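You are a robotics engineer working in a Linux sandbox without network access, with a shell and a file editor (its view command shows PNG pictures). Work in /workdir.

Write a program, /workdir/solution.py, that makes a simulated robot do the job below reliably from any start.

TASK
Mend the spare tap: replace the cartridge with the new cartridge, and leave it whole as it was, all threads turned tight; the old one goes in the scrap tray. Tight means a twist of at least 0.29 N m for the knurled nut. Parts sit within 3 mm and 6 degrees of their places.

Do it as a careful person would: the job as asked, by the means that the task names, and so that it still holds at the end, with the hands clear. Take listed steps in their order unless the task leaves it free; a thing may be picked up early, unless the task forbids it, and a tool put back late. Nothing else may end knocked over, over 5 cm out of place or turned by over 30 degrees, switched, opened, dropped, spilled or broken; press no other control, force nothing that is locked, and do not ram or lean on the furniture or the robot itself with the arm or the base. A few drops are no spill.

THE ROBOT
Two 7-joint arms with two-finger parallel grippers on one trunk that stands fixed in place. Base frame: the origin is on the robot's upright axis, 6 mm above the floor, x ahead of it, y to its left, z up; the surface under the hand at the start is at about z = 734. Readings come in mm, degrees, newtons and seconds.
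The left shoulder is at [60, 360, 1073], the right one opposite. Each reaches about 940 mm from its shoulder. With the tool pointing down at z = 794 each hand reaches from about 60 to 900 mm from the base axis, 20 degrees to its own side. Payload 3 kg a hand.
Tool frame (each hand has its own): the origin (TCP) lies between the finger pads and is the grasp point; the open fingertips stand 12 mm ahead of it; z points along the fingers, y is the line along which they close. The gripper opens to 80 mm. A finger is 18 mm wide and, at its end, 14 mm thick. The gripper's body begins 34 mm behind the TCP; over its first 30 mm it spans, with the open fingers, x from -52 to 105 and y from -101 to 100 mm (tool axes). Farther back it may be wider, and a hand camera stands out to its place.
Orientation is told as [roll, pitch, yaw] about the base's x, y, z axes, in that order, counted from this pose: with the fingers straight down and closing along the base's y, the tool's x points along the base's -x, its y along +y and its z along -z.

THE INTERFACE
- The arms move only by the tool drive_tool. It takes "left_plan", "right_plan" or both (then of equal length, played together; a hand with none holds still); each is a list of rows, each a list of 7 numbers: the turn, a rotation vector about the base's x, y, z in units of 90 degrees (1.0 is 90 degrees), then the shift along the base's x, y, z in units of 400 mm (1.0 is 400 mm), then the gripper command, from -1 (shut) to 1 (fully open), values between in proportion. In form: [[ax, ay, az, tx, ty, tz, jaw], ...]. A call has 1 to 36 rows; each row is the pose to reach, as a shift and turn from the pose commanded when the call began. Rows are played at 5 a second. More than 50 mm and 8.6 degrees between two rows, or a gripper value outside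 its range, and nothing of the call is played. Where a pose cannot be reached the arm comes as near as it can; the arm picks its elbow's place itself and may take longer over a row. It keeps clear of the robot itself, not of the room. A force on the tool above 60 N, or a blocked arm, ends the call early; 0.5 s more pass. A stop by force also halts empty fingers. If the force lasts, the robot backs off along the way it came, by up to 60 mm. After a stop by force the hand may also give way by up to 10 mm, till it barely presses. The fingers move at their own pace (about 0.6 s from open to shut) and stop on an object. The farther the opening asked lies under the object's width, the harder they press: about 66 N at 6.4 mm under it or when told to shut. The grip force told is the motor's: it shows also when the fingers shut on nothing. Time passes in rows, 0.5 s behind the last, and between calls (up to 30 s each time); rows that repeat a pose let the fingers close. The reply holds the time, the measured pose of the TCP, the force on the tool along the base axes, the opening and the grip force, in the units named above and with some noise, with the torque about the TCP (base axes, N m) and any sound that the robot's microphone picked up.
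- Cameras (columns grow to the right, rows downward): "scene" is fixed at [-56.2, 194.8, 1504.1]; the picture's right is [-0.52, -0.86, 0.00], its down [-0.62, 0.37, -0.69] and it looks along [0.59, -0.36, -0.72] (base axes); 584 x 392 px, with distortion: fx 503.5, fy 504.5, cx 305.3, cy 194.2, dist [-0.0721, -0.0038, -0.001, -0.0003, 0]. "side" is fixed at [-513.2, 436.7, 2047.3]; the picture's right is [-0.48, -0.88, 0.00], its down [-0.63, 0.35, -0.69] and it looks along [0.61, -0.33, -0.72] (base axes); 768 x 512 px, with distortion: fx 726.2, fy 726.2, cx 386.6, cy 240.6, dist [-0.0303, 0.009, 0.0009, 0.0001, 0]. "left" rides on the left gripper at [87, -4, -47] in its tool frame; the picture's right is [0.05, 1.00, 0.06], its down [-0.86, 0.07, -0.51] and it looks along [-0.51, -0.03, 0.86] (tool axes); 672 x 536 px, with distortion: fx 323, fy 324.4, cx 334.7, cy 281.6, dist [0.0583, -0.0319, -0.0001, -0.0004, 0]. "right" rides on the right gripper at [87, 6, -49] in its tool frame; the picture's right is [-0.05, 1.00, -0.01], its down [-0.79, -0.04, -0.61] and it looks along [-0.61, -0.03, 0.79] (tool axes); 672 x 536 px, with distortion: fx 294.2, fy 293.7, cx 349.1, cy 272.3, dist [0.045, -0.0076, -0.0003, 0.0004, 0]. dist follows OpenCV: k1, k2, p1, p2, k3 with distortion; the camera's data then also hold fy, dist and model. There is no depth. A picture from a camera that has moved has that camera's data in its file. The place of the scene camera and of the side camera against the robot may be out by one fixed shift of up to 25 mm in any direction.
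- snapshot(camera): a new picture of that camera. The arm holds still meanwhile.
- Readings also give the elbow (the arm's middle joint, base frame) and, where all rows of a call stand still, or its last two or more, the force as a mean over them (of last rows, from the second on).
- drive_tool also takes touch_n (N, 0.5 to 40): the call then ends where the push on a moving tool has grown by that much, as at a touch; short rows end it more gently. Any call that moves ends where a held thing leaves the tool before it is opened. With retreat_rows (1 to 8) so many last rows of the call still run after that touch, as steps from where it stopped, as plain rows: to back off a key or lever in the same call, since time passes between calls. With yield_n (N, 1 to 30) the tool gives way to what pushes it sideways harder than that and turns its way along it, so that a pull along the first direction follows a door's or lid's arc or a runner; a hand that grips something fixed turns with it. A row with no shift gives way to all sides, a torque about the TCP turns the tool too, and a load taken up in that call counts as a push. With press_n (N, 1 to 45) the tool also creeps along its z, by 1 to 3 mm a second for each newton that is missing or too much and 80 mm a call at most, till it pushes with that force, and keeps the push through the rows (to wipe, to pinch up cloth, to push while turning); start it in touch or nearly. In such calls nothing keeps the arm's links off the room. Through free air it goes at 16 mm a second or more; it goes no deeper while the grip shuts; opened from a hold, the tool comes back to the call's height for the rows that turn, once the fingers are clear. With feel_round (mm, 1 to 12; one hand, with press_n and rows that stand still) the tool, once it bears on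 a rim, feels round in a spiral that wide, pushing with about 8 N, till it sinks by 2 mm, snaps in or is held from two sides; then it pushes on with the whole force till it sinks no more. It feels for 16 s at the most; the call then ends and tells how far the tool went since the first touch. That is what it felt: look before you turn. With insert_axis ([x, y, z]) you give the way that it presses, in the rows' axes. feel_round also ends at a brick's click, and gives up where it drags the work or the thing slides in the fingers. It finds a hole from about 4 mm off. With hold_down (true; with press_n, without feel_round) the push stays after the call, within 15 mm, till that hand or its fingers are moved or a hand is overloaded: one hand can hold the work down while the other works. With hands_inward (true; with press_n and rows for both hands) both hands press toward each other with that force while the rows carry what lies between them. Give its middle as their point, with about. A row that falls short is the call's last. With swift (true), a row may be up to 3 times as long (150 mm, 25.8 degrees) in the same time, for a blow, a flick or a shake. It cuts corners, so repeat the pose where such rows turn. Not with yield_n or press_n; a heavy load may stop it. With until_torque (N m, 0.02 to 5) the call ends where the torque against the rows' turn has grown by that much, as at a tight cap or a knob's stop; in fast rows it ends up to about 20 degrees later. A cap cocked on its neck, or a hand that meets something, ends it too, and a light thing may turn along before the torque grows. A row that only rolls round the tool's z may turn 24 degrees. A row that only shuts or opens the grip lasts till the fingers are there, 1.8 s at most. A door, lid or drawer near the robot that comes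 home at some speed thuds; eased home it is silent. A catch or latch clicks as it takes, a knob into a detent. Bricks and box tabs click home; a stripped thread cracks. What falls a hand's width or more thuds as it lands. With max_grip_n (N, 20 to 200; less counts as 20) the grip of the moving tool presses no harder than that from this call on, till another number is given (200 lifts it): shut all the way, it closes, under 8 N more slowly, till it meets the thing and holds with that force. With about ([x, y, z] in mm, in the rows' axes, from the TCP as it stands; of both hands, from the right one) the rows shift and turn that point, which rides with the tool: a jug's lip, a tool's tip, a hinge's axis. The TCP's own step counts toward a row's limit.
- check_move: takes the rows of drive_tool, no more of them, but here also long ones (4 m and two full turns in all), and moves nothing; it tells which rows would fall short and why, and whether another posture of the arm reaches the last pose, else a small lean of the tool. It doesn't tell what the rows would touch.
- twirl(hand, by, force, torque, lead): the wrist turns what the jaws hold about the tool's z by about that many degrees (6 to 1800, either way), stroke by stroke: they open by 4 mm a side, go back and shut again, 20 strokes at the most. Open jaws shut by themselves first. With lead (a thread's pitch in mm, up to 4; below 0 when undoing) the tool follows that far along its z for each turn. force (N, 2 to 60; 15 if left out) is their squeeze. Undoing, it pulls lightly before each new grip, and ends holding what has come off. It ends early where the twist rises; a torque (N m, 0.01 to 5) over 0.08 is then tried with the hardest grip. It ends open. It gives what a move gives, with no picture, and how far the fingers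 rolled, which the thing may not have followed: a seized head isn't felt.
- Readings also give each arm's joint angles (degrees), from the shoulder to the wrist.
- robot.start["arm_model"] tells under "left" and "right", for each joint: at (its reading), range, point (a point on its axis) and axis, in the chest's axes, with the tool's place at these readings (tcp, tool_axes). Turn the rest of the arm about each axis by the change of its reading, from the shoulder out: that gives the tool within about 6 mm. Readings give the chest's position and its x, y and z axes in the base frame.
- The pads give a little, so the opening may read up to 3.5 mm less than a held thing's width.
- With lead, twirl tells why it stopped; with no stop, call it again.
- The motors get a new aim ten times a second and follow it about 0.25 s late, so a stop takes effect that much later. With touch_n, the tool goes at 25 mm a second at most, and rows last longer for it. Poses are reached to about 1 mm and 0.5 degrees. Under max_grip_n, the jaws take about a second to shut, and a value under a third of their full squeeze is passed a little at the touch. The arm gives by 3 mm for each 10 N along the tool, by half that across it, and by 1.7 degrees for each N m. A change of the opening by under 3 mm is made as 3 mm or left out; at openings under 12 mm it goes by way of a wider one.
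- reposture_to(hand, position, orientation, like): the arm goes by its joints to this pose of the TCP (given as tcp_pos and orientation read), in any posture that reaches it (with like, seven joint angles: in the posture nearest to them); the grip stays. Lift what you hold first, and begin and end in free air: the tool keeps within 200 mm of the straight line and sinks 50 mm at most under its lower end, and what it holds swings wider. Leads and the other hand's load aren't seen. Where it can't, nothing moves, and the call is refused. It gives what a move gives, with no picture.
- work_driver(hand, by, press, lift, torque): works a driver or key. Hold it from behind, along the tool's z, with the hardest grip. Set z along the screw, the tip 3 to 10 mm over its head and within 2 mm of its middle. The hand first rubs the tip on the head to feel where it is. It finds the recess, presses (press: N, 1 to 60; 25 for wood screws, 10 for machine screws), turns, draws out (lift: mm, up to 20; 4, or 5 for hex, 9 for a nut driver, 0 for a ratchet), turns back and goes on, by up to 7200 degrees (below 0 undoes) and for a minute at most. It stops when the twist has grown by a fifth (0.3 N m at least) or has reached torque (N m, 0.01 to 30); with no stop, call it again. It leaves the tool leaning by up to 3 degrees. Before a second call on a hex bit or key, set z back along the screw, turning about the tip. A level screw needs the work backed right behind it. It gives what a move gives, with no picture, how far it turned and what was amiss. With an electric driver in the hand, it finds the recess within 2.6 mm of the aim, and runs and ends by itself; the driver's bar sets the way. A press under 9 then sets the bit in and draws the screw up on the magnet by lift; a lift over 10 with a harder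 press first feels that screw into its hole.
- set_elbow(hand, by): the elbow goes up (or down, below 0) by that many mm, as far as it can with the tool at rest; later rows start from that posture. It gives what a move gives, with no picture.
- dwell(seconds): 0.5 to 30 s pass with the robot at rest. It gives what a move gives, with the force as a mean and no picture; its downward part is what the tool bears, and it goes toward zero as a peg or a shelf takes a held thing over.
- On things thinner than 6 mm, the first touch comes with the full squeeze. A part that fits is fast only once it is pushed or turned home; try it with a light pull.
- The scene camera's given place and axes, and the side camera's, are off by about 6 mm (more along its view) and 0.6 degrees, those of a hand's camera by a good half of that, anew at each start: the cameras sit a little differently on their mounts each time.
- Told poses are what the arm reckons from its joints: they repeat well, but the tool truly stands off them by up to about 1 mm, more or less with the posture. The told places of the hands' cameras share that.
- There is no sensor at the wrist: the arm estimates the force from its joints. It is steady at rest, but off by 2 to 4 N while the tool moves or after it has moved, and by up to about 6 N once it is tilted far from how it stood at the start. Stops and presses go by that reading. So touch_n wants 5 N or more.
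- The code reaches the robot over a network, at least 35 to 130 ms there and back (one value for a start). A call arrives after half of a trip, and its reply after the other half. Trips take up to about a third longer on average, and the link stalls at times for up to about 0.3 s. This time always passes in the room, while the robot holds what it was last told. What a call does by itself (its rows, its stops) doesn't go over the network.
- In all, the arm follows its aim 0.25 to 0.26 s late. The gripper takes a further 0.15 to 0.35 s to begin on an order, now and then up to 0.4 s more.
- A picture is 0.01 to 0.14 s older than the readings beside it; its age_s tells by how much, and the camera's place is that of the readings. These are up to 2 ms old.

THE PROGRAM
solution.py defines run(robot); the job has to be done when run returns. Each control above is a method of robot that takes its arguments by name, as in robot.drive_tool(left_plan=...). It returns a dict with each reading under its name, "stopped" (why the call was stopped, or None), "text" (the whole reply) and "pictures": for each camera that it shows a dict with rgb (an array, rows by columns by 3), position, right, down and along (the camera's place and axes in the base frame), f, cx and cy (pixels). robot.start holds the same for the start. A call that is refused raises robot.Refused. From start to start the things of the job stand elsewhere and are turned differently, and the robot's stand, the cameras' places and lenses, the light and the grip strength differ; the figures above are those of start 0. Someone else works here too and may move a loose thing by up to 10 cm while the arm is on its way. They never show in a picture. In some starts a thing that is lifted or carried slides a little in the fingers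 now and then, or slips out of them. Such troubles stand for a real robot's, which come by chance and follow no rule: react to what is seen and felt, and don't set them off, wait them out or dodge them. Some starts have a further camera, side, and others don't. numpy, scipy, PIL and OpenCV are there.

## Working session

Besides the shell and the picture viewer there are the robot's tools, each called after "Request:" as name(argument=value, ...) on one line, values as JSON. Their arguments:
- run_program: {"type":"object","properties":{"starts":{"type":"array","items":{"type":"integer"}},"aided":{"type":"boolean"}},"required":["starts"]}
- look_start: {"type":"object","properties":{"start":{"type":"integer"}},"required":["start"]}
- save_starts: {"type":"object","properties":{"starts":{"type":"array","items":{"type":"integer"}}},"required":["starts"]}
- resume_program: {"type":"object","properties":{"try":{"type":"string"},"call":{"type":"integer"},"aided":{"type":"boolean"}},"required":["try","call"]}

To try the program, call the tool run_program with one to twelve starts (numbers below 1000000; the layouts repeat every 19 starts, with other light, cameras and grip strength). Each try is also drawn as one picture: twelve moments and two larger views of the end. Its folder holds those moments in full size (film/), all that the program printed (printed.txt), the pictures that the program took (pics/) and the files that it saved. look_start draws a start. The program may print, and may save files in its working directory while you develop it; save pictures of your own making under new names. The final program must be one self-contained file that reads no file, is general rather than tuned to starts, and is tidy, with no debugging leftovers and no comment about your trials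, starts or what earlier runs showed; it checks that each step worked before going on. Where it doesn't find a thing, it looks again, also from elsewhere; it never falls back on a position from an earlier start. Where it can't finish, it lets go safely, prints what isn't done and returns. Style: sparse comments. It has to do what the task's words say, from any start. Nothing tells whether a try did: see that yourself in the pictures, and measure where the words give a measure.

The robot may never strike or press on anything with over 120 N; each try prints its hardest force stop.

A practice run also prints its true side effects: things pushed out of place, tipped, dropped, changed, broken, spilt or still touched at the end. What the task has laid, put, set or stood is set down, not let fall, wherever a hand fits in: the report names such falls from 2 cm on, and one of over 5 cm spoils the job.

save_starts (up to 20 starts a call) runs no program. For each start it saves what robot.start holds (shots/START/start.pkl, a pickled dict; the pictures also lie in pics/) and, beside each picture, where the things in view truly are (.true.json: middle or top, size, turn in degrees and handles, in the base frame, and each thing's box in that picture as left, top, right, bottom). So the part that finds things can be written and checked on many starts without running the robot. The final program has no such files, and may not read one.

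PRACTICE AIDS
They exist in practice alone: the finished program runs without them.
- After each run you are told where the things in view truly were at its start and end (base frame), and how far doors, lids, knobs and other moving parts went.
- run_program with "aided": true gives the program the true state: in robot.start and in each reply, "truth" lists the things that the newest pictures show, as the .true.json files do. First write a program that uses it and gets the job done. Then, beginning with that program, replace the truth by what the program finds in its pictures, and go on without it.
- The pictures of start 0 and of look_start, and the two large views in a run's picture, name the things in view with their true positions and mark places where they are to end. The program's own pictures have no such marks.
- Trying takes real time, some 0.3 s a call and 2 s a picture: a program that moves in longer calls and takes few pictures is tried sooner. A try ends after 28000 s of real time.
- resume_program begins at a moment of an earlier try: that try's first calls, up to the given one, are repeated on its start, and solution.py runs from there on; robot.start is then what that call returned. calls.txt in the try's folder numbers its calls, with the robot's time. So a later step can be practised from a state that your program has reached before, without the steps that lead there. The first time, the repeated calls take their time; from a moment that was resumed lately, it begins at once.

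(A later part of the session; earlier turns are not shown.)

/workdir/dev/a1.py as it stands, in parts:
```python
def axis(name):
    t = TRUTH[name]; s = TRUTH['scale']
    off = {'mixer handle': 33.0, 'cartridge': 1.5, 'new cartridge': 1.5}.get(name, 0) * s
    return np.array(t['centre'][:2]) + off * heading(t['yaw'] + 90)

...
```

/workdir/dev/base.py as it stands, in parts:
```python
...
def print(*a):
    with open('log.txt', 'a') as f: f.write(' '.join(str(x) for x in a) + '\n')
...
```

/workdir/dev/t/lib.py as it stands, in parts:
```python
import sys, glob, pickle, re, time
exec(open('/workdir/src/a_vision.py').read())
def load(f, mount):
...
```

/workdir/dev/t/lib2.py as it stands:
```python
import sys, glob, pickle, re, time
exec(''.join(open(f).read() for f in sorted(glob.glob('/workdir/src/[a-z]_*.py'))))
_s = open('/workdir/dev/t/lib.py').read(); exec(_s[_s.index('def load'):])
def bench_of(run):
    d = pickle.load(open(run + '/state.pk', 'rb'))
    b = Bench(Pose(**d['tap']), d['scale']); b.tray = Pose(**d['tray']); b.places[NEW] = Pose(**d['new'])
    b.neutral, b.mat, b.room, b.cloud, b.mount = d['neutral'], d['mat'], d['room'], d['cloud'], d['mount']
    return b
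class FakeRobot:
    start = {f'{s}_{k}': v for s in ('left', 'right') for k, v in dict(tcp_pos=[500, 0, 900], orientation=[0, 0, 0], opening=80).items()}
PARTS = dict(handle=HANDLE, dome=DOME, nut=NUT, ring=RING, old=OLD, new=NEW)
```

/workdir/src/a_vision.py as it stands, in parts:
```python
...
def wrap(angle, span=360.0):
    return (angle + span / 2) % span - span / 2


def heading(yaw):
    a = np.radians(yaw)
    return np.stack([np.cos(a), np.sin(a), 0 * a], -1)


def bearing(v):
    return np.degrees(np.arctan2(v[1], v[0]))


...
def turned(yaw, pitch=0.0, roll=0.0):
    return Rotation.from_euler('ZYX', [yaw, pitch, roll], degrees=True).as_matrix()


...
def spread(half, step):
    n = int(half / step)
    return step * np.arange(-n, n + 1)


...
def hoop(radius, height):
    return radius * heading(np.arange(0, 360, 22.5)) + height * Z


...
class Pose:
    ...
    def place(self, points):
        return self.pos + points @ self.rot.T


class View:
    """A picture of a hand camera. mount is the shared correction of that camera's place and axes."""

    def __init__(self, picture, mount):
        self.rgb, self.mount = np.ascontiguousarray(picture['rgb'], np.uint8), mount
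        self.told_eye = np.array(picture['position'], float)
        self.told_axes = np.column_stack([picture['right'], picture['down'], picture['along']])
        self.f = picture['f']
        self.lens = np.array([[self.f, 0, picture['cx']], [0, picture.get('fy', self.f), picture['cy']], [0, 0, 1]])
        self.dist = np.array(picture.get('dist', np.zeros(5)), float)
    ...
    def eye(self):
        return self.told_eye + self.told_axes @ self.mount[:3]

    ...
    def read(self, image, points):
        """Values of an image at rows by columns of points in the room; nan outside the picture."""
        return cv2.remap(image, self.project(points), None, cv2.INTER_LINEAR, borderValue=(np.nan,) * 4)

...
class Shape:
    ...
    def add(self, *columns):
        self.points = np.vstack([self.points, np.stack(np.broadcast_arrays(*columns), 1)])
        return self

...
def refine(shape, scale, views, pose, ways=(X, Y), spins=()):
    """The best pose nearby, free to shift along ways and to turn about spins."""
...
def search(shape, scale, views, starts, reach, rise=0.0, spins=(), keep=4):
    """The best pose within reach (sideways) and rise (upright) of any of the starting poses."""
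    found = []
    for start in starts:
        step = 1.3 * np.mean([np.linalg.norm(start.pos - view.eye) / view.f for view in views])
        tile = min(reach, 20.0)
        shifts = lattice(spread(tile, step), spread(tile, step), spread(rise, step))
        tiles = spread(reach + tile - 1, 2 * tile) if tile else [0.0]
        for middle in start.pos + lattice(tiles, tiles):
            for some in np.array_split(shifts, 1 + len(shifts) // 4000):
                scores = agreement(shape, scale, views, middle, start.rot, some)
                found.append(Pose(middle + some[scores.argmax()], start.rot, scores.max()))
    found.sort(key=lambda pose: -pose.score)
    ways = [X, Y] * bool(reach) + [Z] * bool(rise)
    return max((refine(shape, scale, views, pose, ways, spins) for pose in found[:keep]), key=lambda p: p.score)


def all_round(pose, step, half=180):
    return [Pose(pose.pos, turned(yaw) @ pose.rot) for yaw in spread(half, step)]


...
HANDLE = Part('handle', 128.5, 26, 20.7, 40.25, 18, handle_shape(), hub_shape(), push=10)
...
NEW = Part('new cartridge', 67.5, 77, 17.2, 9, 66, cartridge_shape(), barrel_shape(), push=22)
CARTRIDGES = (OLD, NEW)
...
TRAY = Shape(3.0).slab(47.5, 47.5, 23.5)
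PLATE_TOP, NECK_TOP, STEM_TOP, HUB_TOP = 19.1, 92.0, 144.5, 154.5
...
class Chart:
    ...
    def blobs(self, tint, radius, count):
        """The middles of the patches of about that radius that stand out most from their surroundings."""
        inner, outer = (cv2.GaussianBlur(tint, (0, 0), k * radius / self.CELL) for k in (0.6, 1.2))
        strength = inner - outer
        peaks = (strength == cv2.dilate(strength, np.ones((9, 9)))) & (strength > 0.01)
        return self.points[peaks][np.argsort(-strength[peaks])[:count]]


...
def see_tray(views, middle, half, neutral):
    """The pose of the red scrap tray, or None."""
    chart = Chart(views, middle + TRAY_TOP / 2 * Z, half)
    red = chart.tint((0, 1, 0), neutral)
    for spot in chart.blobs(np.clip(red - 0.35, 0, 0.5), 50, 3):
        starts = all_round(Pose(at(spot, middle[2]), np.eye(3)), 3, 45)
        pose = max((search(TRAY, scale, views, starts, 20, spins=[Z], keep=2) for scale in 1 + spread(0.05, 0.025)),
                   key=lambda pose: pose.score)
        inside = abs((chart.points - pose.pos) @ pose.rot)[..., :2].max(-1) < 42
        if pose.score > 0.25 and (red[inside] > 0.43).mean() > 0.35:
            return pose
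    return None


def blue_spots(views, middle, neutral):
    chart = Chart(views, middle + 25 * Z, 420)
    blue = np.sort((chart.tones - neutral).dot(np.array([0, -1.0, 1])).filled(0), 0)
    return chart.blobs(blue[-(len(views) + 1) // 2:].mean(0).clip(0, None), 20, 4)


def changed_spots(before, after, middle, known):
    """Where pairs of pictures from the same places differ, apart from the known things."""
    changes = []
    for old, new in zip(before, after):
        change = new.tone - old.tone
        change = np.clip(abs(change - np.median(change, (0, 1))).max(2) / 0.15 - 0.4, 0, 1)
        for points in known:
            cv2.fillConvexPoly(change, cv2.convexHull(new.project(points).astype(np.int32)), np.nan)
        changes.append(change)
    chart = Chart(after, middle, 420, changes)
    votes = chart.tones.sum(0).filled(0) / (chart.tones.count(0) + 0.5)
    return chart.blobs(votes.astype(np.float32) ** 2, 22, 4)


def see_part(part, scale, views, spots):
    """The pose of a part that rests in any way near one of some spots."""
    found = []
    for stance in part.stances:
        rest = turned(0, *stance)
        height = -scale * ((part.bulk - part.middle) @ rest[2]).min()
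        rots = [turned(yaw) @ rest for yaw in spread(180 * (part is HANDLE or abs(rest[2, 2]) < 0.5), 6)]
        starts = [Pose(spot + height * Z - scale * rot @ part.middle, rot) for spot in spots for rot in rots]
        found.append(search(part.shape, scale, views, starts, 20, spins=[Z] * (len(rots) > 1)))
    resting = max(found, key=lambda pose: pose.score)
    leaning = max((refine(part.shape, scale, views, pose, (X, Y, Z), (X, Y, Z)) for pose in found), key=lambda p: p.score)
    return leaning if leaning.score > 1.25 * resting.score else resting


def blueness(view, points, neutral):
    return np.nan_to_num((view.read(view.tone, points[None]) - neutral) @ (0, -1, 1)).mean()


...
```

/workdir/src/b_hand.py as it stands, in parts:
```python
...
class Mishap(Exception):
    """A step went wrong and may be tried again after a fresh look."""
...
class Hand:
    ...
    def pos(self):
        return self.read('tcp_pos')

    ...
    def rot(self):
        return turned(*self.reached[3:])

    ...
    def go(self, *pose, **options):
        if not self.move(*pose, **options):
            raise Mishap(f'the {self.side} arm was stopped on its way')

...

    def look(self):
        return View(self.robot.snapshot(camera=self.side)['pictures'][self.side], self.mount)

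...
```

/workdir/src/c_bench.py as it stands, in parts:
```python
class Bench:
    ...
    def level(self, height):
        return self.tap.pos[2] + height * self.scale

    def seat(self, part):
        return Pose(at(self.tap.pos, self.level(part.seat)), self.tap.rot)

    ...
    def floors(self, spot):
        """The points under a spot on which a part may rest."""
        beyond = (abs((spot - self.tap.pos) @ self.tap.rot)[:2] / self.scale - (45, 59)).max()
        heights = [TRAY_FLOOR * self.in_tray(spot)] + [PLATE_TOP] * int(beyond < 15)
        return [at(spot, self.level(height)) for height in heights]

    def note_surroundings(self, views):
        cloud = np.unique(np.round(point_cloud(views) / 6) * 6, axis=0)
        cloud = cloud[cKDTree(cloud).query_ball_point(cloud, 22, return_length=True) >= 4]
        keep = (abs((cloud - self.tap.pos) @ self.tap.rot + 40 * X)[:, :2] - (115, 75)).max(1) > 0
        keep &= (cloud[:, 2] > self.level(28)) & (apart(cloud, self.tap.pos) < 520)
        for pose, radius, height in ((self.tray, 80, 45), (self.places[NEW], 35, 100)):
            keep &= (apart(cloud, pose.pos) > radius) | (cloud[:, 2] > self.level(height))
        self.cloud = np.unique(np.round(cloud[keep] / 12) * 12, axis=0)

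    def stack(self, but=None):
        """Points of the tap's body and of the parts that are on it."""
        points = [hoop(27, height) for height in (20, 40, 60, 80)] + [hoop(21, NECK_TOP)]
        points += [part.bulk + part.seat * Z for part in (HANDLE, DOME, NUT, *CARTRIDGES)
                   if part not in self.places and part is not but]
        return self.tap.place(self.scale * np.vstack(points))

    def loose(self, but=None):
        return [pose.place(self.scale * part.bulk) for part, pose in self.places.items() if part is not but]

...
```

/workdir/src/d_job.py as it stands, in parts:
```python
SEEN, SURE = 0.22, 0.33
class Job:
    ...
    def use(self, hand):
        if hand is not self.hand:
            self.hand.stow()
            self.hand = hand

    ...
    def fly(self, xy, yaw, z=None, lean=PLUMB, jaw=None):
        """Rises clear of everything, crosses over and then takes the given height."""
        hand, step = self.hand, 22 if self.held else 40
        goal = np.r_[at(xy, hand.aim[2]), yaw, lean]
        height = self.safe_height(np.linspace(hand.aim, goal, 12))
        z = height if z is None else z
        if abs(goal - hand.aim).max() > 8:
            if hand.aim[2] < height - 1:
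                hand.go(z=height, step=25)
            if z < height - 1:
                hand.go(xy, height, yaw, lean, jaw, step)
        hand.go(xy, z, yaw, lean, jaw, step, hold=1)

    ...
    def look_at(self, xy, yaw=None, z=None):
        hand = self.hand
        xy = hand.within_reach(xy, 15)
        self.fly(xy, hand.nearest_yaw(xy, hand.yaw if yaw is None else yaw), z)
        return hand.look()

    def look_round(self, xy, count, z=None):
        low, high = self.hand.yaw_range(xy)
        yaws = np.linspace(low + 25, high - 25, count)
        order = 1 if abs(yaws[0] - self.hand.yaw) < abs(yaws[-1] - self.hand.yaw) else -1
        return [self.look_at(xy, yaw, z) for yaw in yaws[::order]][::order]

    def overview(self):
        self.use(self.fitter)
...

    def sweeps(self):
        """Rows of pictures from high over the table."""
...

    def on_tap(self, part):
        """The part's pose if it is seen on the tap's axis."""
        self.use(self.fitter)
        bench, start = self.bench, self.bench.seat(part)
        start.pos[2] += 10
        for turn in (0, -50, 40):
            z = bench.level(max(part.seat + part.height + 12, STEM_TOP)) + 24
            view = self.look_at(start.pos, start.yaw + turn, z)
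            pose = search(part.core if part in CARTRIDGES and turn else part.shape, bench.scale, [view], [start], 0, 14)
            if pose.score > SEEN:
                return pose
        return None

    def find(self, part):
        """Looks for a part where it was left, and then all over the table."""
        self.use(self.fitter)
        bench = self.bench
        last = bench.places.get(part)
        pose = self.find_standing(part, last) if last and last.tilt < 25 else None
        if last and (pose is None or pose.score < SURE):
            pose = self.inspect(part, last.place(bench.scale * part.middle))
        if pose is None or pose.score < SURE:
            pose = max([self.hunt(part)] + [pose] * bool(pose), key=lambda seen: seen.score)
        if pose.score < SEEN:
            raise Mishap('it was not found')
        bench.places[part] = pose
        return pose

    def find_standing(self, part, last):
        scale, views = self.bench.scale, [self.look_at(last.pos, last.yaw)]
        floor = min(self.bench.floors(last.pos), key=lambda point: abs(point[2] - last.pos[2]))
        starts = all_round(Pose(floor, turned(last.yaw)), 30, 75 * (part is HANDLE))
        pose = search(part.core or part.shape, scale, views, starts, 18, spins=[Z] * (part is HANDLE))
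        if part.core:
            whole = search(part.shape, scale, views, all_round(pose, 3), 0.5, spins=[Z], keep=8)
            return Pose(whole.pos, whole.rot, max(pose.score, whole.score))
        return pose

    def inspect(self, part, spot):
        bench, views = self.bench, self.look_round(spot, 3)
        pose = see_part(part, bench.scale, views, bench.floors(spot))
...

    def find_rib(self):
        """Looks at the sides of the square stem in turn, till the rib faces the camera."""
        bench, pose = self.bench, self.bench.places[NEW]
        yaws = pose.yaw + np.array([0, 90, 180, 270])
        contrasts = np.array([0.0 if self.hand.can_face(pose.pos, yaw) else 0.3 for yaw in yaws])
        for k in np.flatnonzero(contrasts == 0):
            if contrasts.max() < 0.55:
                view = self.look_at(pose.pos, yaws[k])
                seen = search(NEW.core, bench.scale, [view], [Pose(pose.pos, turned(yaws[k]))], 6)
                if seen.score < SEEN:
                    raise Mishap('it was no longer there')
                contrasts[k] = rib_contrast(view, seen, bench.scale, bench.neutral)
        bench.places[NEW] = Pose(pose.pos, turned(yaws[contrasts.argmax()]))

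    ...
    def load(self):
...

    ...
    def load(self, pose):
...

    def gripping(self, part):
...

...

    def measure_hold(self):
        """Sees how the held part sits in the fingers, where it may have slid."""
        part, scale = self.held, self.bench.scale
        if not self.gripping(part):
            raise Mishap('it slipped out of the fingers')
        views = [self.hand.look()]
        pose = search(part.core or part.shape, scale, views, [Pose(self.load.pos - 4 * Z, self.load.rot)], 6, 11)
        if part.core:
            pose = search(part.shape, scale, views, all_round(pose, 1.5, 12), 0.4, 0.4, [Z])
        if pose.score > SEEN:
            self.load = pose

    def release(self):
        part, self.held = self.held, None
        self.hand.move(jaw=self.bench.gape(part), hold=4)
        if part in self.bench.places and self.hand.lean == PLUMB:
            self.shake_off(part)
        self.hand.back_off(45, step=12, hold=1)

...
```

View /workdir/my/m.png

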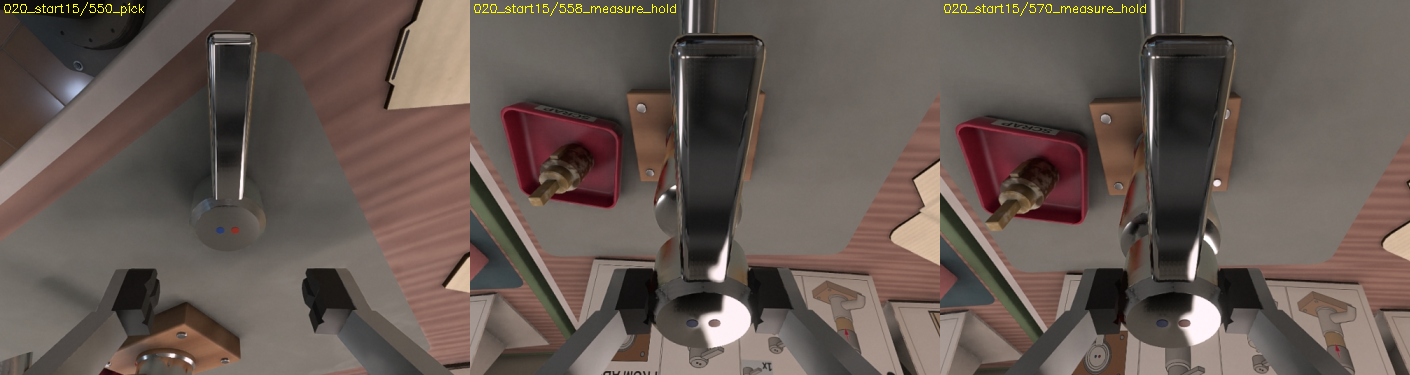

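```bash
cd /workdir && python3 - <<'EOF'
import glob,re
seen=set()
for f in sorted(glob.glob('runs/*/log.txt'),reverse=True):
    L=open(f).read().split('\n')
    st=f.split('/')[1].split('_')[1]
    if st in seen or len(L)<250: continue
    seen.add(st)
    out=[];prev={}
    for l in L:
        m=re.match(r'(\d+) l (\w+) .*p=\[([^\]]*)\] o=\[([^\]]*)\].* w=([\d.]+) g=(\d+)',l)
        if 'left the tool' in l: out.append(f'SLIP@{l.split()[0]}:{l.split()[2]} '+' '.join(re.findall(r'(\w+):\[',l)))
        if not m or int(m[6])<15 or float(m[5])<5: prev={}; continue
        o=[float(x) for x in m[4].split(',')]; p=[float(x) for x in m[3].split(',')]
        if abs(o[0])+abs(o[1])>3: continue
        for n,c,y,t in re.findall(r'(\w+):\[([^\]]*)\] y(-?\d+) t(\d+)',l):
            c=[float(x) for x in c.split(',')]
            if m[2] in ('park','put_on','pick','take_off','set_down') and 'TOUCH' not in l and 'left the' not in l and abs(c[2]-p[2])<45:
                dz=c[2]-p[2]
                if n in prev and (abs(dz-prev[n][0])>2.2 or abs(int(t)-prev[n][1])>=3): out.append(f'{n}@{m[1]}:{m[2]} dz{dz-prev[n][0]:.0f} t{t}')
                prev[n]=(dz,int(t))
    print(st, out[:7])
EOF
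```

```text
start26 []
start25 []
start24 []
start23 []
start22 ['SLIP@195:pick new']
start21 []
start20 ['handle@396:put_on dz-3 t3']
start19 ['SLIP@187:pick new']
start18 []
start17 []
start16 []
start15 ['SLIP@52:park handle', 'SLIP@474:park handle', 'handle@557:put_on dz-4 t5']
start14 []
start11 []
start9 []
start7 []
start6 []
start5 []
start4 []
start2 []
start13 ['SLIP@252:t=413.2 handle']
start10 []
```

```bash
cd /workdir && python3 - <<'EOF'
import re
def sub(f, a, b):
    s = open(f).read()
    assert s.count(a) == 1, (f, a, s.count(a))
    open(f, 'w').write(s.replace(a, b))
H, B, J, V = 'src/b_hand.py', 'src/c_bench.py', 'src/d_job.py', 'src/a_vision.py'
sub(H, '''    def look(self):
''', '''    def unwind(self):
        """Brings the elbow back over the arm; it creeps aside as the wrist turns to and fro."""
        like = self.read('joint angles')
        if abs(like[2]) > 40:
            like[[0, 1, 2, 4]] = -self.sign * bearing(self.pos[:2] - self.shoulder), 0, 0, 0
            self.go(z=self.aim[2] + 60)
            with suppress(self.robot.Refused):
                self.reply = self.robot.reposture_to(hand=self.side, position=self.aim[:3].tolist(),
                                                     orientation=wrap(self.aim[:2:-1]).tolist(), like=like.tolist())
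                self.aim = self.reached

    def look(self):
''')
sub(J, '''                hand.go(z=height, step=25)
''', '''                hand.go(z=height, step=25)
            hand.unwind()
''')
s = open(J).read()
a, b = s.index('    def on_tap(self, part):'), s.index('    def find_rib(self):')
s = s[:a] + '''    def on_tap(self, part):
        """The part's pose if it is seen on the tap's axis."""
        self.use(self.fitter)
        bench, start, views = self.bench, self.bench.seat(part), []
        start.pos[2] += 10
        z = bench.level(max(part.seat + part.height + 12, STEM_TOP)) + 24
        for turn, needed in ((0, 0.27), (-50, 0.24), (40, 0.2)):
            views.append(self.look_at(start.pos, start.yaw + turn, z))
            pose = search(part.shape, bench.scale, views, [start], 0, 14)
            if refine(part.shape, bench.scale, views, pose).score > needed:
                return pose
        return None

    def find(self, part):
        self.use(self.fitter)
        best = Pose(self.bench.tap.pos, np.eye(3))
        for pose in self.sightings(part):
            best = finest([best, pose])
            if best.score > SURE:
                break
        if best.score < SEEN:
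            raise Mishap('it was not found')
        self.bench.places[part] = best
        return best

    def sightings(self, part):
        """Looks for a part where it was left, round about there, and then all over the table."""
        last = self.bench.places.get(part)
        if last and last.tilt < 25:
            yield see_standing(part, self.bench.scale, [self.look_at(last.pos, last.yaw)], self.bench.stood(last), 18)
        if last:
            yield self.inspect(part, last.place(self.bench.scale * part.middle))
        for spot in self.suspects(part):
            with suppress(Mishap):
                yield self.inspect(part, spot)

    def inspect(self, part, spot):
        bench, views = self.bench, self.look_round(spot, 3)
        poses = [see_standing(part, bench.scale, views, bench.stood(Pose(spot, np.eye(3))), 120),
                 see_part(part, bench.scale, views, bench.floors(spot))]
        for pose in poses:
            barrel = pose.place(bench.scale * (part.middle + hoop(8, -8)))
            blue = max(blueness(view, barrel, bench.neutral) for view in views) > 0.25
            if part in CARTRIDGES and blue != (part is NEW):
                pose.score = 0.0
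        return finest(poses)

    def suspects(self, part):
        bench, views = self.bench, self.overview()
        if part is NEW:
            for some in chain([views], self.sweeps()):
                yield from blue_spots(some, bench.tap.pos, bench.neutral)[:2]
        else:
            known = [bench.stack(part), bench.seat(HANDLE).place(bench.scale * HANDLE.bulk), *bench.loose(part)]
            yield from changed_spots(self.before, views, bench.tap.pos + part.middle, known)

''' + s[b:]
open(J, 'w').write(s)
sub(B, '''    def note_surroundings(self, views):
''', '''    def stood(self, pose):
        floor = min(self.floors(pose.pos), key=lambda point: abs(point[2] - pose.pos[2]))
        return Pose(floor, turned(pose.yaw))

    def note_surroundings(self, views):
''')
sub(V, '''class View:
''', '''def finest(poses):
    return max(poses, key=lambda pose: pose.score)


class View:
''')
sub(V, "    return max((refine(shape, scale, views, pose, ways, spins) for pose in found[:keep]), key=lambda p: p.score)\n",
    "    return finest(refine(shape, scale, views, pose, ways, spins) for pose in found[:keep])\n")
sub(V, '''        pose = max((search(TRAY, scale, views, starts, 20, spins=[Z], keep=2) for scale in 1 + spread(0.05, 0.025)),
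                   key=lambda pose: pose.score)
''', '''        pose = finest(search(TRAY, scale, views, starts, 20, spins=[Z], keep=2) for scale in 1 + spread(0.05, 0.025))
''')
sub(V, '''    resting = max(found, key=lambda pose: pose.score)
    leaning = max((refine(part.shape, scale, views, pose, (X, Y, Z), (X, Y, Z)) for pose in found), key=lambda p: p.score)
''', '''    resting = finest(found)
    leaning = finest(refine(part.shape, scale, views, pose, (X, Y, Z), (X, Y, Z)) for pose in found)
''')
sub(V, '''def see_part(part, scale, views, spots):
''', '''def see_standing(part, scale, views, near, reach):
    starts = all_round(near, 30, 75 * (part is HANDLE))
    pose = search(part.core or part.shape, scale, views, starts, reach, spins=[Z] * (part is HANDLE))
    if part.core:
        whole = search(part.shape, scale, views, all_round(pose, 3), 0.5, spins=[Z], keep=8)
        return Pose(whole.pos, whole.rot, max(pose.score, whole.score))
    return pose


def see_part(part, scale, views, spots):
''')
sub(V, "return chart.blobs(votes.astype(np.float32) ** 2, 22, 4)", "return chart.blobs(votes.astype(np.float32) ** 2, 22, 6)")
EOF
grep -n "stood" src/*.py; python3 - <<'EOF'
exec(open('/workdir/dev/t/lib2.py').read())
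print([ (k,p.middle) for k,p in PARTS.items()])
EOF
grep -h "left the tool" runs/020_start19/log.txt runs/020_start22/log.txt runs/020_start15/log.txt | cut -c1-260; grep -h -A3 "left the tool" runs/020_start19/log.txt runs/020_start22/log.txt | cut -c1-200 | grep -v "left the"
```

```text
src/c_bench.py:33:    def stood(self, pose):
src/d_job.py:202:            yield see_standing(part, self.bench.scale, [self.look_at(last.pos, last.yaw)], self.bench.stood(last), 18)
src/d_job.py:211:        poses = [see_standing(part, bench.scale, views, bench.stood(Pose(spot, np.eye(3))), 120),
src/d_job.py:381:            raise Mishap('it could not be stood up')
[('handle', array([ 0.,  0., 13.])), ('dome', array([ 0.,  0., 24.])), ('nut', array([ 0.  ,  0.  , 18.15])), ('ring', array([0.  , 0.  , 4.35])), ('old', array([ 0.,  0., 24.])), ('new', array([ 0.,  0., 24.]))]
187 l pick t=326.8 p=[442.8,90.9,830.5] o=[0.1,0.0,179.1] F=[0.2,-0.6,-1.7] Tz=-0.01 w=0.0 g=35 stopped in row 3 (left hand): the held thing left the tool new:[445, 91, 773] y179 t0
195 l pick t=320.3 p=[361.7,-63.7,826.9] o=[-0.1,0.0,3.7] F=[0.1,1.8,-2.0] Tz=0.04 w=0.0 g=41 stopped in row 3 (left hand): the held thing left the tool new:[362, -65, 768] y94 t0
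52 l park t=103.8 p=[447.5,138.1,829.9] o=[-0.3,0.3,-70.7] F=[0.3,-1.4,-0.2] Tz=-0.06 w=23.8 g=0 heard: thud stopped in row 4 (left hand): the held thing left the tool handle:[370, 184, 750] y94 t168
474 l park t=917.1 p=[398.8,176.3,913.8] o=[-6.7,-19.7,-147.4] F=[-1.5,-2.5,-0.1] Tz=-0.04 w=0.0 g=27 heard: thud stopped in row 6 (left hand): the held thing left the tool handle:[504, 346, 750] y58 t90
  !! pick  new cartridge Mishap('it slipped out of the fingers')
188 l recover t=328.2 p=[442.8,90.9,830.5] o=[0.1,0.0,179.1] F=[0.2,-0.6,-1.7] Tz=-0.01 w=15.1 g=0
189 l recover t=329.6 p=[443.0,91.4,870.8] o=[0.2,0.0,179.1] F=[-0.1,0.0,-2.2] Tz=0.1 w=15.1 g=0
--
  !! pick  new cartridge Mishap('it slipped out of the fingers')
196 l recover t=321.7 p=[361.7,-63.6,826.9] o=[-0.1,0.0,3.7] F=[-0.2,1.9,-1.9] Tz=0.05 w=15.1 g=0
197 l recover t=323.0 p=[361.6,-63.5,866.6] o=[-0.1,0.0,3.7] F=[-0.8,0.7,-1.0] Tz=-0.05 w=15.1 g=0
```

```bash
cd /workdir && cat > dev/sub.py <<'EOF'
def sub(f, a, b):
    s = open(f).read()
    assert s.count(a) == 1, (f, a, s.count(a))
    open(f, 'w').write(s.replace(a, b))
def between(f, a, b, new):
    s = open(f).read()
    assert s.count(a) == 1, (f, a, s.count(a))
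    i = s.index(a); j = s.index(b, i + 1) if b else len(s)
    open(f, 'w').write(s[:i] + new + s[j:])
H, B, J, V = ('/workdir/src/' + n for n in ('b_hand.py', 'c_bench.py', 'd_job.py', 'a_vision.py'))
EOF
python3 - <<'EOF'
exec(open('/workdir/dev/sub.py').read())
sub(J, "bench.stood(Pose(spot, np.eye(3))), 120)", "Pose(bench.floors(spot)[0], np.eye(3)), 120)")
sub(V, '''        return self.pos + points @ self.rot.T

''', '''        return self.pos + points @ self.rot.T

    def swung(self, point, turn):
        spin = cv2.Rodrigues(np.radians(turn))[0]
        return Pose(point + spin @ (self.pos - point), spin @ self.rot)

''')
sub(V, '''def blueness(view''', '''def see_held(part, scale, view, load, pivot):
    """The pose of a part between the fingers, where it may have slid down or swung about the pivot's direction."""
    rough = search(part.core or part.shape, scale, [view], [Pose(load.pos - 4 * Z, load.rot)], 6, 11)
    starts, spins = all_round(rough, 1.5, 12 * bool(part.core)), [Z] * bool(part.core)
    slid = search(part.shape, scale, [view], starts, 0.4, 0.4, spins)
    shoulder = rough.place(scale * min(part.height, 38) * Z)
    starts = [start.swung(shoulder, tip * pivot) for start in starts for tip in spread(15, 1.5)]
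    swung = search(part.shape, scale, [view], starts, 1.2, 1.2, spins + [pivot])
    return swung if swung.score > 1.2 * slid.score else slid


def blueness(view''')
between(J, '    def measure_hold(self):', '    def release(self):', '''    def measure_hold(self):
        if not self.gripping(self.held):
            raise Mishap('it slipped out of the fingers')
        pose = see_held(self.held, self.bench.scale, self.hand.look(), self.load, self.hand.rot[:, 1])
        if pose.score > SEEN:
            self.load = pose

''')
EOF
cat > dev/t/held.py <<'EOF'
exec(open('/workdir/dev/t/lib2.py').read())
_s = search; log = []
def search(*a, **k):
    r = _s(*a, **k); log.append(r); return r
from collections import defaultdict
res = defaultdict(list); t0 = time.time(); n = 0
for run in sys.argv[1:]:
    b = bench_of(run); lines = open(run + '/log.txt').read().split('\n')
    for i, l in enumerate(lines):
        m = re.match(r'(\d+) look measure_hold', l)
        if not m: continue
        h = re.search(r'=  (\w+).*<\[(.*)\] y(\S+)( t\d+)? s', lines[i + 1])
        if not h or h[4]: continue
        v = load(f'{run}/{int(m[1]):03d}_measure_hold.pkl', b.mount); part = PARTS[h[1]]
        R = turned(*v.d['ori'][::-1]); ld = Pose(v.d['tcp'] + R @ np.array(eval(h[2])), R @ turned(float(h[3])))
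        del log[:]; p = see_held(part, b.scale, v, ld, R[:, 1]); n += 1
        tt = v.d['truth'][h[1]]['tilt']
        res[h[1]].append((log[2].score / log[1].score, log[2].tilt, tt))
        if tt > 1 or log[2].score > 1.15 * log[1].score: print(run[5:], m[1], h[1], f'true {tt} slid {log[1].score:.2f} swung {log[2].score:.2f} tilt {log[2].tilt:.1f}', (p.pos - ld.pos).round(1))
for k, r in res.items():
    r = np.array(r); r = r[r[:, 2] <= 1]; print(k, len(r), 'ratio', np.percentile(r[:, 0], [50, 90, 100]).round(2), 'tilt', np.percentile(r[:, 1], [50, 90, 100]).round(1))
print((time.time() - t0) / n)
EOF
python3 dev/t/held.py runs/020_start{15,20,17,23,24,26}
```

```text
020_start15 129 nut true 1 slid 0.54 swung 0.66 tilt 0.9 [-0.3 -0.1  0. ]
020_start15 134 nut true 1 slid 0.55 swung 0.68 tilt 1.0 [-0.3 -0.   0. ]
020_start15 558 handle true 5 slid 0.19 swung 0.39 tilt 4.9 [ 2.2 -0.7 -1.6]
020_start15 562 handle true 5 slid 0.21 swung 0.41 tilt 4.9 [ 1.4  0.2 -1.4]
020_start15 566 handle true 4 slid 0.19 swung 0.40 tilt 4.6 [ 0.9 -0.1 -1.2]
020_start15 570 handle true 5 slid 0.19 swung 0.42 tilt 4.9 [ 1.6  0.  -1.5]
020_start20 71 dome true 0 slid 0.37 swung 0.43 tilt 0.4 [ 0.1  0.1 -0. ]
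020_start20 76 dome true 0 slid 0.41 swung 0.47 tilt 0.5 [0.  0.1 0.1]
020_start20 397 handle true 3 slid 0.24 swung 0.39 tilt 2.8 [ 1.5 -0.2 -0.5]
020_start20 403 handle true 3 slid 0.23 swung 0.40 tilt 2.6 [ 1.6 -0.1 -0.3]
020_start17 168 old true 0 slid 0.33 swung 0.38 tilt 1.9 [ 0.   0.  -0.1]
020_start23 55 handle true 2 slid 0.20 swung 0.33 tilt 2.2 [ 0.2 -0.2 -0.2]
020_start24 167 old true 1 slid 0.27 swung 0.32 tilt 1.7 [-0.   0.  -0.2]
020_start24 260 ring true 4 slid 0.28 swung 0.48 tilt 4.1 [-2.9 -0.4  1.8]
020_start24 289 nut true 1 slid 0.43 swung 0.58 tilt 1.4 [-0.5 -0.4  0.1]
020_start24 293 nut true 2 slid 0.42 swung 0.59 tilt 2.1 [-0.4 -0.3  0.2]
020_start24 297 nut true 2 slid 0.41 swung 0.57 tilt 2.1 [-0.7 -0.4  0.2]
020_start24 301 nut true 3 slid 0.41 swung 0.59 tilt 2.5 [-0.6 -0.4  0.2]
020_start24 305 nut true 2 slid 0.41 swung 0.58 tilt 2.4 [-0.6 -0.4  0.1]
handle 12 ratio [1.02 1.05 1.07] tilt [0.3 1.1 1.3]
dome 18 ratio [1.01 1.09 1.16] tilt [0.3 0.4 0.6]
nut 21 ratio [1.   1.23 1.35] tilt [0.3 0.9 1.4]
ring 21 ratio [1.   1.02 1.07] tilt [0.3 0.6 0.9]
old 11 ratio [1.09 1.17 1.19] tilt [1.7 1.9 1.9]
new 5 ratio [1.08 1.13 1.14] tilt [2.1 2.7 3.1]
0.5223276710510254
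```

```bash
cd /workdir && grep "find_tap  " runs/020_start24/log.txt | cut -c1-200; awk '($1>=254 && $1<=264) || ($1>=282 && $1<=311)' runs/020_start24/log.txt | grep -v look | sed -E 's/ Tz=[^ ]* w=[^ ]* g=[0-9]*//; s/stopped in row [0-9]* \(left hand\): //; s/ t=[0-9.]*//' | cut -c1-190; for s in 15 16 17 18 19 20 21 22 24 25 26; do echo -n "$s: "; awk '/put_on.*TOUCH/{n++} /> put_on/{printf "%d ", n; n=0}' runs/020_start$s/log.txt; echo; done
```

```text
  > find_tap  [421.1, 47.8, 858.5] = True <[419.5, 48.4, 735.1] y4.7 s0.00> scale 0.978 mount [ 1.3   0.38 -2.46  0.03 -0.11 -0.11]
254 l put_on p=[420.7,49.0,896.2] o=[0.1,-0.1,4.3] F=[0.0,0.5,2.0]
255 l put_on p=[420.3,48.7,863.6] o=[0.1,-0.1,4.3] F=[-0.7,0.9,1.8] TOUCH ring:[421, 49, 853] y-54 t1
257 l put_on p=[420.9,49.7,867.0] o=[-0.4,0.2,4.3] F=[-1.3,0.3,1.1] ring:[421, 49, 856] y-54 t1
258 l put_on p=[421.9,49.0,866.6] o=[-0.4,0.2,4.3] F=[-1.8,0.3,1.1] ring:[422, 49, 856] y-54 t1
259 l put_on p=[421.7,48.9,864.0] o=[-0.3,0.2,4.3] F=[-1.6,0.1,1.0] TOUCH ring:[422, 49, 853] y-54 t4
261 l put_on p=[422.2,48.9,867.3] o=[0.1,-0.1,4.3] F=[0.0,1.1,-0.3] ring:[423, 49, 857] y-54 t4
262 l put_on p=[419.8,49.0,867.2] o=[0.1,-0.1,4.3] F=[0.4,1.0,0.7] ring:[420, 49, 857] y-54 t4
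263 l put_on p=[420.0,48.8,853.9] o=[0.1,-0.1,4.3] F=[0.0,-0.7,2.4] TOUCH new:[418, 48, 839] y4 t1 ring:[420, 49, 843] y-54 t4
264 l release p=[420.0,48.8,853.9] o=[0.1,-0.1,4.3] F=[0.0,-0.7,2.3] ring:[420, 49, 843] y-54 t1
282 l put_on p=[419.4,48.5,912.7] o=[-0.2,0.0,32.4] F=[1.3,2.0,0.4] nut:[421, 49, 899] y76 t0
283 l put_on p=[419.3,48.6,912.7] o=[-0.2,0.0,32.4] F=[1.3,2.0,0.5]
284 l put_on p=[419.0,48.8,855.0] o=[-0.2,0.0,32.4] F=[-0.7,0.2,2.2] TOUCH new:[418, 48, 838] y5 t0 ring:[420, 48, 842] y-54 t0 nut:[420, 49, 842] y76 t1
286 l put_on p=[418.9,49.1,858.3] o=[0.5,-0.1,32.4] F=[0.1,0.0,-0.1] nut:[420, 50, 845] y76 t1
287 l put_on p=[419.4,48.3,858.1] o=[0.6,0.0,31.9] F=[-3.1,-0.6,0.0] new:[418, 48, 839] y5 t1 ring:[420, 49, 842] y-54 t1 nut:[421, 49, 845] y75 t1
288 l put_on p=[419.2,48.0,854.3] o=[0.5,-0.1,31.9] F=[-1.3,-0.2,1.1] TOUCH new:[418, 48, 838] y5 t0 ring:[420, 48, 842] y-54 t0 nut:[420, 48, 841] y75 t1
290 l put_on p=[419.9,48.7,856.5] o=[0.0,0.3,31.9] F=[-3.4,-0.6,-1.6] new:[419, 48, 839] y5 t4 ring:[421, 49, 843] y-54 t4 nut:[421, 49, 843] y75 t2
291 l put_on p=[419.9,48.4,856.5] o=[0.0,0.3,31.9] F=[-3.1,0.8,-1.0]
292 l put_on p=[419.4,48.4,853.4] o=[0.0,0.3,32.0] F=[-2.6,1.2,-0.5] TOUCH new:[418, 48, 839] y5 t0 ring:[420, 49, 842] y-53 t0 nut:[420, 49, 840] y76 t2
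294 l put_on p=[420.0,47.8,857.2] o=[-0.1,-0.3,32.0] F=[-2.1,0.6,0.0] new:[419, 48, 839] y5 t2 ring:[421, 48, 843] y-53 t2 nut:[421, 48, 844] y76 t2
295 l put_on p=[420.0,48.3,856.9] o=[-0.2,-0.2,32.0] F=[-2.4,-0.8,0.7] nut:[421, 49, 844] y76 t2
296 l put_on p=[419.4,49.0,854.8] o=[-0.1,-0.3,32.0] F=[-1.2,0.7,0.8] TOUCH new:[418, 48, 839] y5 t1 ring:[420, 48, 842] y-53 t1 nut:[420, 49, 841] y76 t2
298 l put_on p=[419.3,48.7,857.8] o=[-0.2,-0.3,32.0] F=[-1.0,0.9,0.6] new:[418, 48, 838] y5 t0 nut:[420, 49, 844] y76 t2
299 l put_on p=[420.0,47.3,857.0] o=[0.1,0.2,32.3] F=[-2.4,1.9,1.2] new:[418, 48, 839] y6 t0 ring:[420, 48, 842] y-52 t0 nut:[421, 48, 844] y76 t3
300 l put_on p=[419.8,47.6,855.2] o=[0.0,0.2,32.3] F=[-0.3,1.6,1.4] TOUCH new:[418, 48, 839] y6 t1 ring:[420, 48, 842] y-52 t1 nut:[421, 48, 842] y76 t3
302 l put_on p=[420.1,47.6,858.3] o=[0.0,0.2,32.3] F=[-0.6,1.0,-0.1] new:[419, 48, 839] y6 t2 ring:[421, 48, 843] y-52 t2 nut:[421, 48, 845] y76 t3
303 l put_on p=[420.1,48.1,858.1] o=[0.0,-0.2,32.1] F=[-5.1,-0.6,1.3] nut:[421, 48, 845] y76 t2
304 l put_on p=[420.5,48.8,854.6] o=[0.2,0.0,32.1] F=[-3.7,-0.7,0.9] TOUCH nut:[421, 49, 841] y76 t2
306 l put_on p=[420.3,49.1,856.2] o=[-0.1,-0.1,32.0] F=[-3.9,-0.8,-1.9] new:[419, 48, 839] y6 t4 ring:[421, 49, 843] y-52 t4 nut:[421, 49, 843] y76 t2
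307 l put_on p=[419.5,47.0,856.9] o=[-0.2,-0.3,32.1] F=[0.4,0.3,0.2] new:[419, 48, 839] y6 t3 ring:[421, 48, 843] y-52 t3 nut:[420, 47, 844] y76 t2
308 l put_on p=[418.3,47.7,850.5] o=[0.0,-0.3,32.1] F=[-2.1,1.6,0.8] TOUCH nut:[419, 48, 837] y76 t0
309 l screw_on p=[418.3,47.7,850.4] o=[0.0,-0.3,32.0] F=[-5.2,3.7,8.3]
310 l screw_on p=[420.1,49.3,849.9] o=[-0.2,-0.1,-130.1] F=[-5.0,5.1,8.1] nut:[419, 48, 837] y-86 t0
311 l screw_on p=[420.2,47.8,849.5] o=[-0.2,-0.1,152.2] F=[-3.0,1.7,6.2] nut:[419, 48, 836] y-164 t0
15: 1 3 3 1 4 
16: 0 1 1 1 1 
17: 1 1 1 1 1 
18: 2 1 1 1 1 
19: 1 1 1 1 1 
20: 0 1 1 1 2 
21: 1 1 1 1 1 
22: 1 1 1 3 1 
24: 1 3 7 3 1 
25: 1 1 1 1 1 
26: 1 1 1 
```

```bash
cd /workdir; cat > dev/t/bias.py <<'EOF'
exec(open('/workdir/dev/t/lib2.py').read())
for run in sys.argv[1:]:
    b = bench_of(run); lines = open(run + '/log.txt').read().split('\n'); out = {}
    for i, l in enumerate(lines):
        m = re.match(r'(\d+) look measure_hold', l)
        if not m: continue
        h = re.search(r'=  (\w+).*<\[(.*)\] y(\S+)( t\d+)? s', lines[i + 1])
        who = next(x for x in lines[i - 1::-1] if not x.startswith(' ')).split()[2]
        if not h or h[4] or who not in ('take_off', 'put_on') or (h[1], who) in out: continue
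        d = pickle.load(open(f'{run}/{int(m[1]):03d}_measure_hold.pkl', 'rb'))
        R = turned(*d['ori'][::-1]); hold = np.array(eval(h[2])); t = d['truth'][h[1]]
        c = np.array(t['centre']) + {'handle': 33, 'new': 1.4, 'old': 1.4}.get(h[1], 0) * b.scale * heading(t['yaw'] + 90)
        err = ((d['tcp'] + R @ hold - c) @ R)
        out[h[1], who] = f"{hold[0]:4.1f}/{err[0]:4.1f},{err[1]:4.1f}"
    print(run[-7:], ' | '.join(f"{k[:2]} {out.get((k, 'take_off'), '')} {out.get((k, 'put_on'), '')}" for k in ('dome', 'nut', 'ring')), '|', out.get(('old', 'take_off')), out.get(('new', 'put_on')))
EOF
python3 dev/t/bias.py runs/020_start*
```

```text
start15 do -1.5/-1.0, 0.1  0.0/-1.0, 0.0 | nu -0.8/-1.1,-0.5  0.6/-0.1, 0.1 | ri -0.6/-0.2,-0.5 -1.6/-1.2,-0.2 | -0.2/ 0.4, 0.4  0.8/-0.8,-0.6
start16 do  0.4/-0.1, 0.2  1.2/ 0.6,-0.1 | nu  0.9/ 0.4,-0.1  0.3/ 0.7, 0.5 | ri  1.3/ 0.2, 0.1  0.2/ 0.1,-0.1 |  0.2/ 0.4, 1.4  2.5/ 2.2,-0.2
start17 do -0.3/ 0.4, 0.6  0.7/-0.1, 0.4 | nu  0.1/-0.8, 0.0  0.5/ 1.1,-0.1 | ri -0.4/ 0.3, 0.5 -0.2/-0.1, 0.2 | -1.5/-0.1, 0.3  0.3/ 0.3, 0.2
start18 do -0.5/-0.1,-0.1  0.4/ 0.3,-0.4 | nu  0.7/ 0.3,-0.1  0.2/ 1.2,-0.0 | ri  0.4/ 0.7,-0.1  0.1/-0.2,-0.2 | -0.2/-0.1,-0.2  0.4/ 0.1,-0.1
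start19 do -0.3/-0.0, 0.3  0.5/ 0.1, 0.1 | nu  0.2/ 0.1, 0.2  0.3/ 1.0,-0.1 | ri -0.1/ 0.5, 0.2 -0.9/-0.2, 0.2 |  0.3/ 0.4,-0.1  1.3/ 0.3,-0.1
start20 do  0.6/ 0.2,-0.8  0.0/ 0.1,-0.7 | nu  0.9/ 0.4,-0.2  0.3/ 0.3,-0.5 | ri -0.2/-0.1, 0.0  0.2/ 0.2,-0.6 |  0.3/ 0.4,-0.4  0.9/ 0.1,-0.3
start21 do -0.1/-0.5, 0.1  0.8/-0.4,-0.1 | nu  0.3/ 0.2,-0.6  0.3/-0.3, 0.3 | ri  1.0/-0.5, 0.3  0.2/-0.5, 0.1 | -0.1/-1.1,-0.4  0.7/-0.8,-0.2
start22 do -0.3/-0.3, 0.6 -0.1/-0.7, 0.7 | nu -0.1/ 0.2, 0.5  0.3/-0.0, 0.3 | ri  0.1/ 0.1, 0.3  0.4/-0.5,-0.1 | -0.2/-0.5,-0.2  0.5/-1.3, 0.3
start23 do -1.2/-0.4, 0.0  | nu -1.0/-1.0,-0.1  | ri -1.6/-1.4, 0.5  |  1.0/ 1.0, 0.4 None
start24 do -2.6/-1.7,-0.0 -0.3/-1.2, 0.7 | nu -0.4/-1.1, 0.4  0.1/-1.4, 0.2 | ri -0.8/-0.8, 0.7 -1.1/-1.9, 0.4 | -1.2/-1.4, 0.4 -0.5/-0.6, 0.6
start25 do -0.6/-0.3, 0.4 -1.2/-0.4, 0.4 | nu -0.9/-1.2, 0.2 -0.7/ 0.0, 0.3 | ri -1.7/-0.6, 0.0 -1.3/-0.7, 0.1 | -0.2/-0.2, 0.0  0.1/ 0.1,-0.4
start26 do  0.0/-1.0, 0.0  | nu -0.2/-0.9,-0.5  0.7/-0.1, 0.8 | ri -0.9/-1.1, 0.8 -0.6/-1.7, 0.5 | -0.6/-1.0,-0.4  0.4/-0.4, 0.1
```

```bash
cd /workdir && cat > dev/t/bias2.py <<'EOF'
exec(open('/workdir/dev/t/lib2.py').read())
for run in sys.argv[1:]:
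    b = bench_of(run); lines = open(run + '/log.txt').read().split('\n'); out = {}; taught = []; errs = []
    for i, l in enumerate(lines):
        m = re.match(r'(\d+) look measure_hold', l)
        if not m: continue
        h = re.search(r'=  (\w+).*<\[(.*)\] y(\S+)( t\d+)? s', lines[i + 1])
        who = next(x for x in lines[i - 1::-1] if not x.startswith(' ')).split()[2]
        if not h or h[4] or who not in ('take_off', 'put_on') or (h[1], who) in out: continue
        out[h[1], who] = 1
        d = pickle.load(open(f'{run}/{int(m[1]):03d}_measure_hold.pkl', 'rb'))
        R = turned(*d['ori'][::-1]); hold = np.array(eval(h[2])); t = d['truth'][h[1]]
        c = np.array(t['centre']) + {'handle': 33, 'new': 1.4, 'old': 1.4}.get(h[1], 0) * b.scale * heading(t['yaw'] + 90)
        if who == 'put_on' and h[1] != 'handle': errs.append(((d['tcp'] + R @ hold - c) @ R)[0])
        if who == 'take_off':
            cl = re.search(r'p=(\S+) o=(\S+)', next(x for x in lines[i::-1] if ' clamp ' in x)); p, o = eval(cl[1]), eval(cl[2])
            taught.append((hold - (b.tap.pos - p) @ turned(*o[::-1]))[0])
    print(run[-7:], np.round(taught, 1), 'median %.1f' % np.median(taught), '| err', np.round(errs, 1), 'mean %.1f' % np.mean(errs or [0]))
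EOF
python3 dev/t/bias2.py runs/020_start*
```

```text
start15 [-1.7 -1.1 -0.5 -0.5 -0.1] median -0.5 | err [-0.8 -1.2 -0.1 -1. ] mean -0.8
start16 [1.6 1.  0.7 1.3 0.5] median 1.0 | err [2.2 0.1 0.7 0.6] mean 0.9
start17 [-0.7 -0.5  0.3 -0.7 -0.9] median -0.7 | err [ 0.3 -0.1  1.1 -0.1] mean 0.3
start18 [ 1.1  0.1  0.9  1.  -0.7] median 0.9 | err [ 0.1 -0.2  1.2  0.3] mean 0.4
start19 [-0.5  0.4  0.1  0.3  0.3] median 0.3 | err [ 0.3 -0.2  1.   0.1] mean 0.3
start20 [0.3 0.7 0.8 0.6 0.5] median 0.6 | err [0.1 0.2 0.3 0.1] mean 0.2
start21 [ 0.6  0.1  0.8  0.7 -0.4] median 0.6 | err [-0.8 -0.5 -0.3 -0.4] mean -0.5
start22 [-1.1 -0.5 -0.   0.  -0.3] median -0.3 | err [-1.3 -0.5 -0.  -0.7] mean -0.6
start23 [-0.2 -1.1 -0.4 -1.3  0.5] median -0.4 | err [] mean 0.0
start24 [-2.4 -2.  -1.2 -0.6 -1.5] median -1.5 | err [-0.6 -1.9 -1.4 -1.2] mean -1.3
start25 [-1.  -0.6 -0.3 -1.1 -0.4] median -0.6 | err [ 0.1 -0.7  0.  -0.4] mean -0.2
start26 [-0.7  0.2 -0.8 -0.7 -0.4] median -0.7 | err [-0.4 -1.7 -0.1] mean -0.7
```

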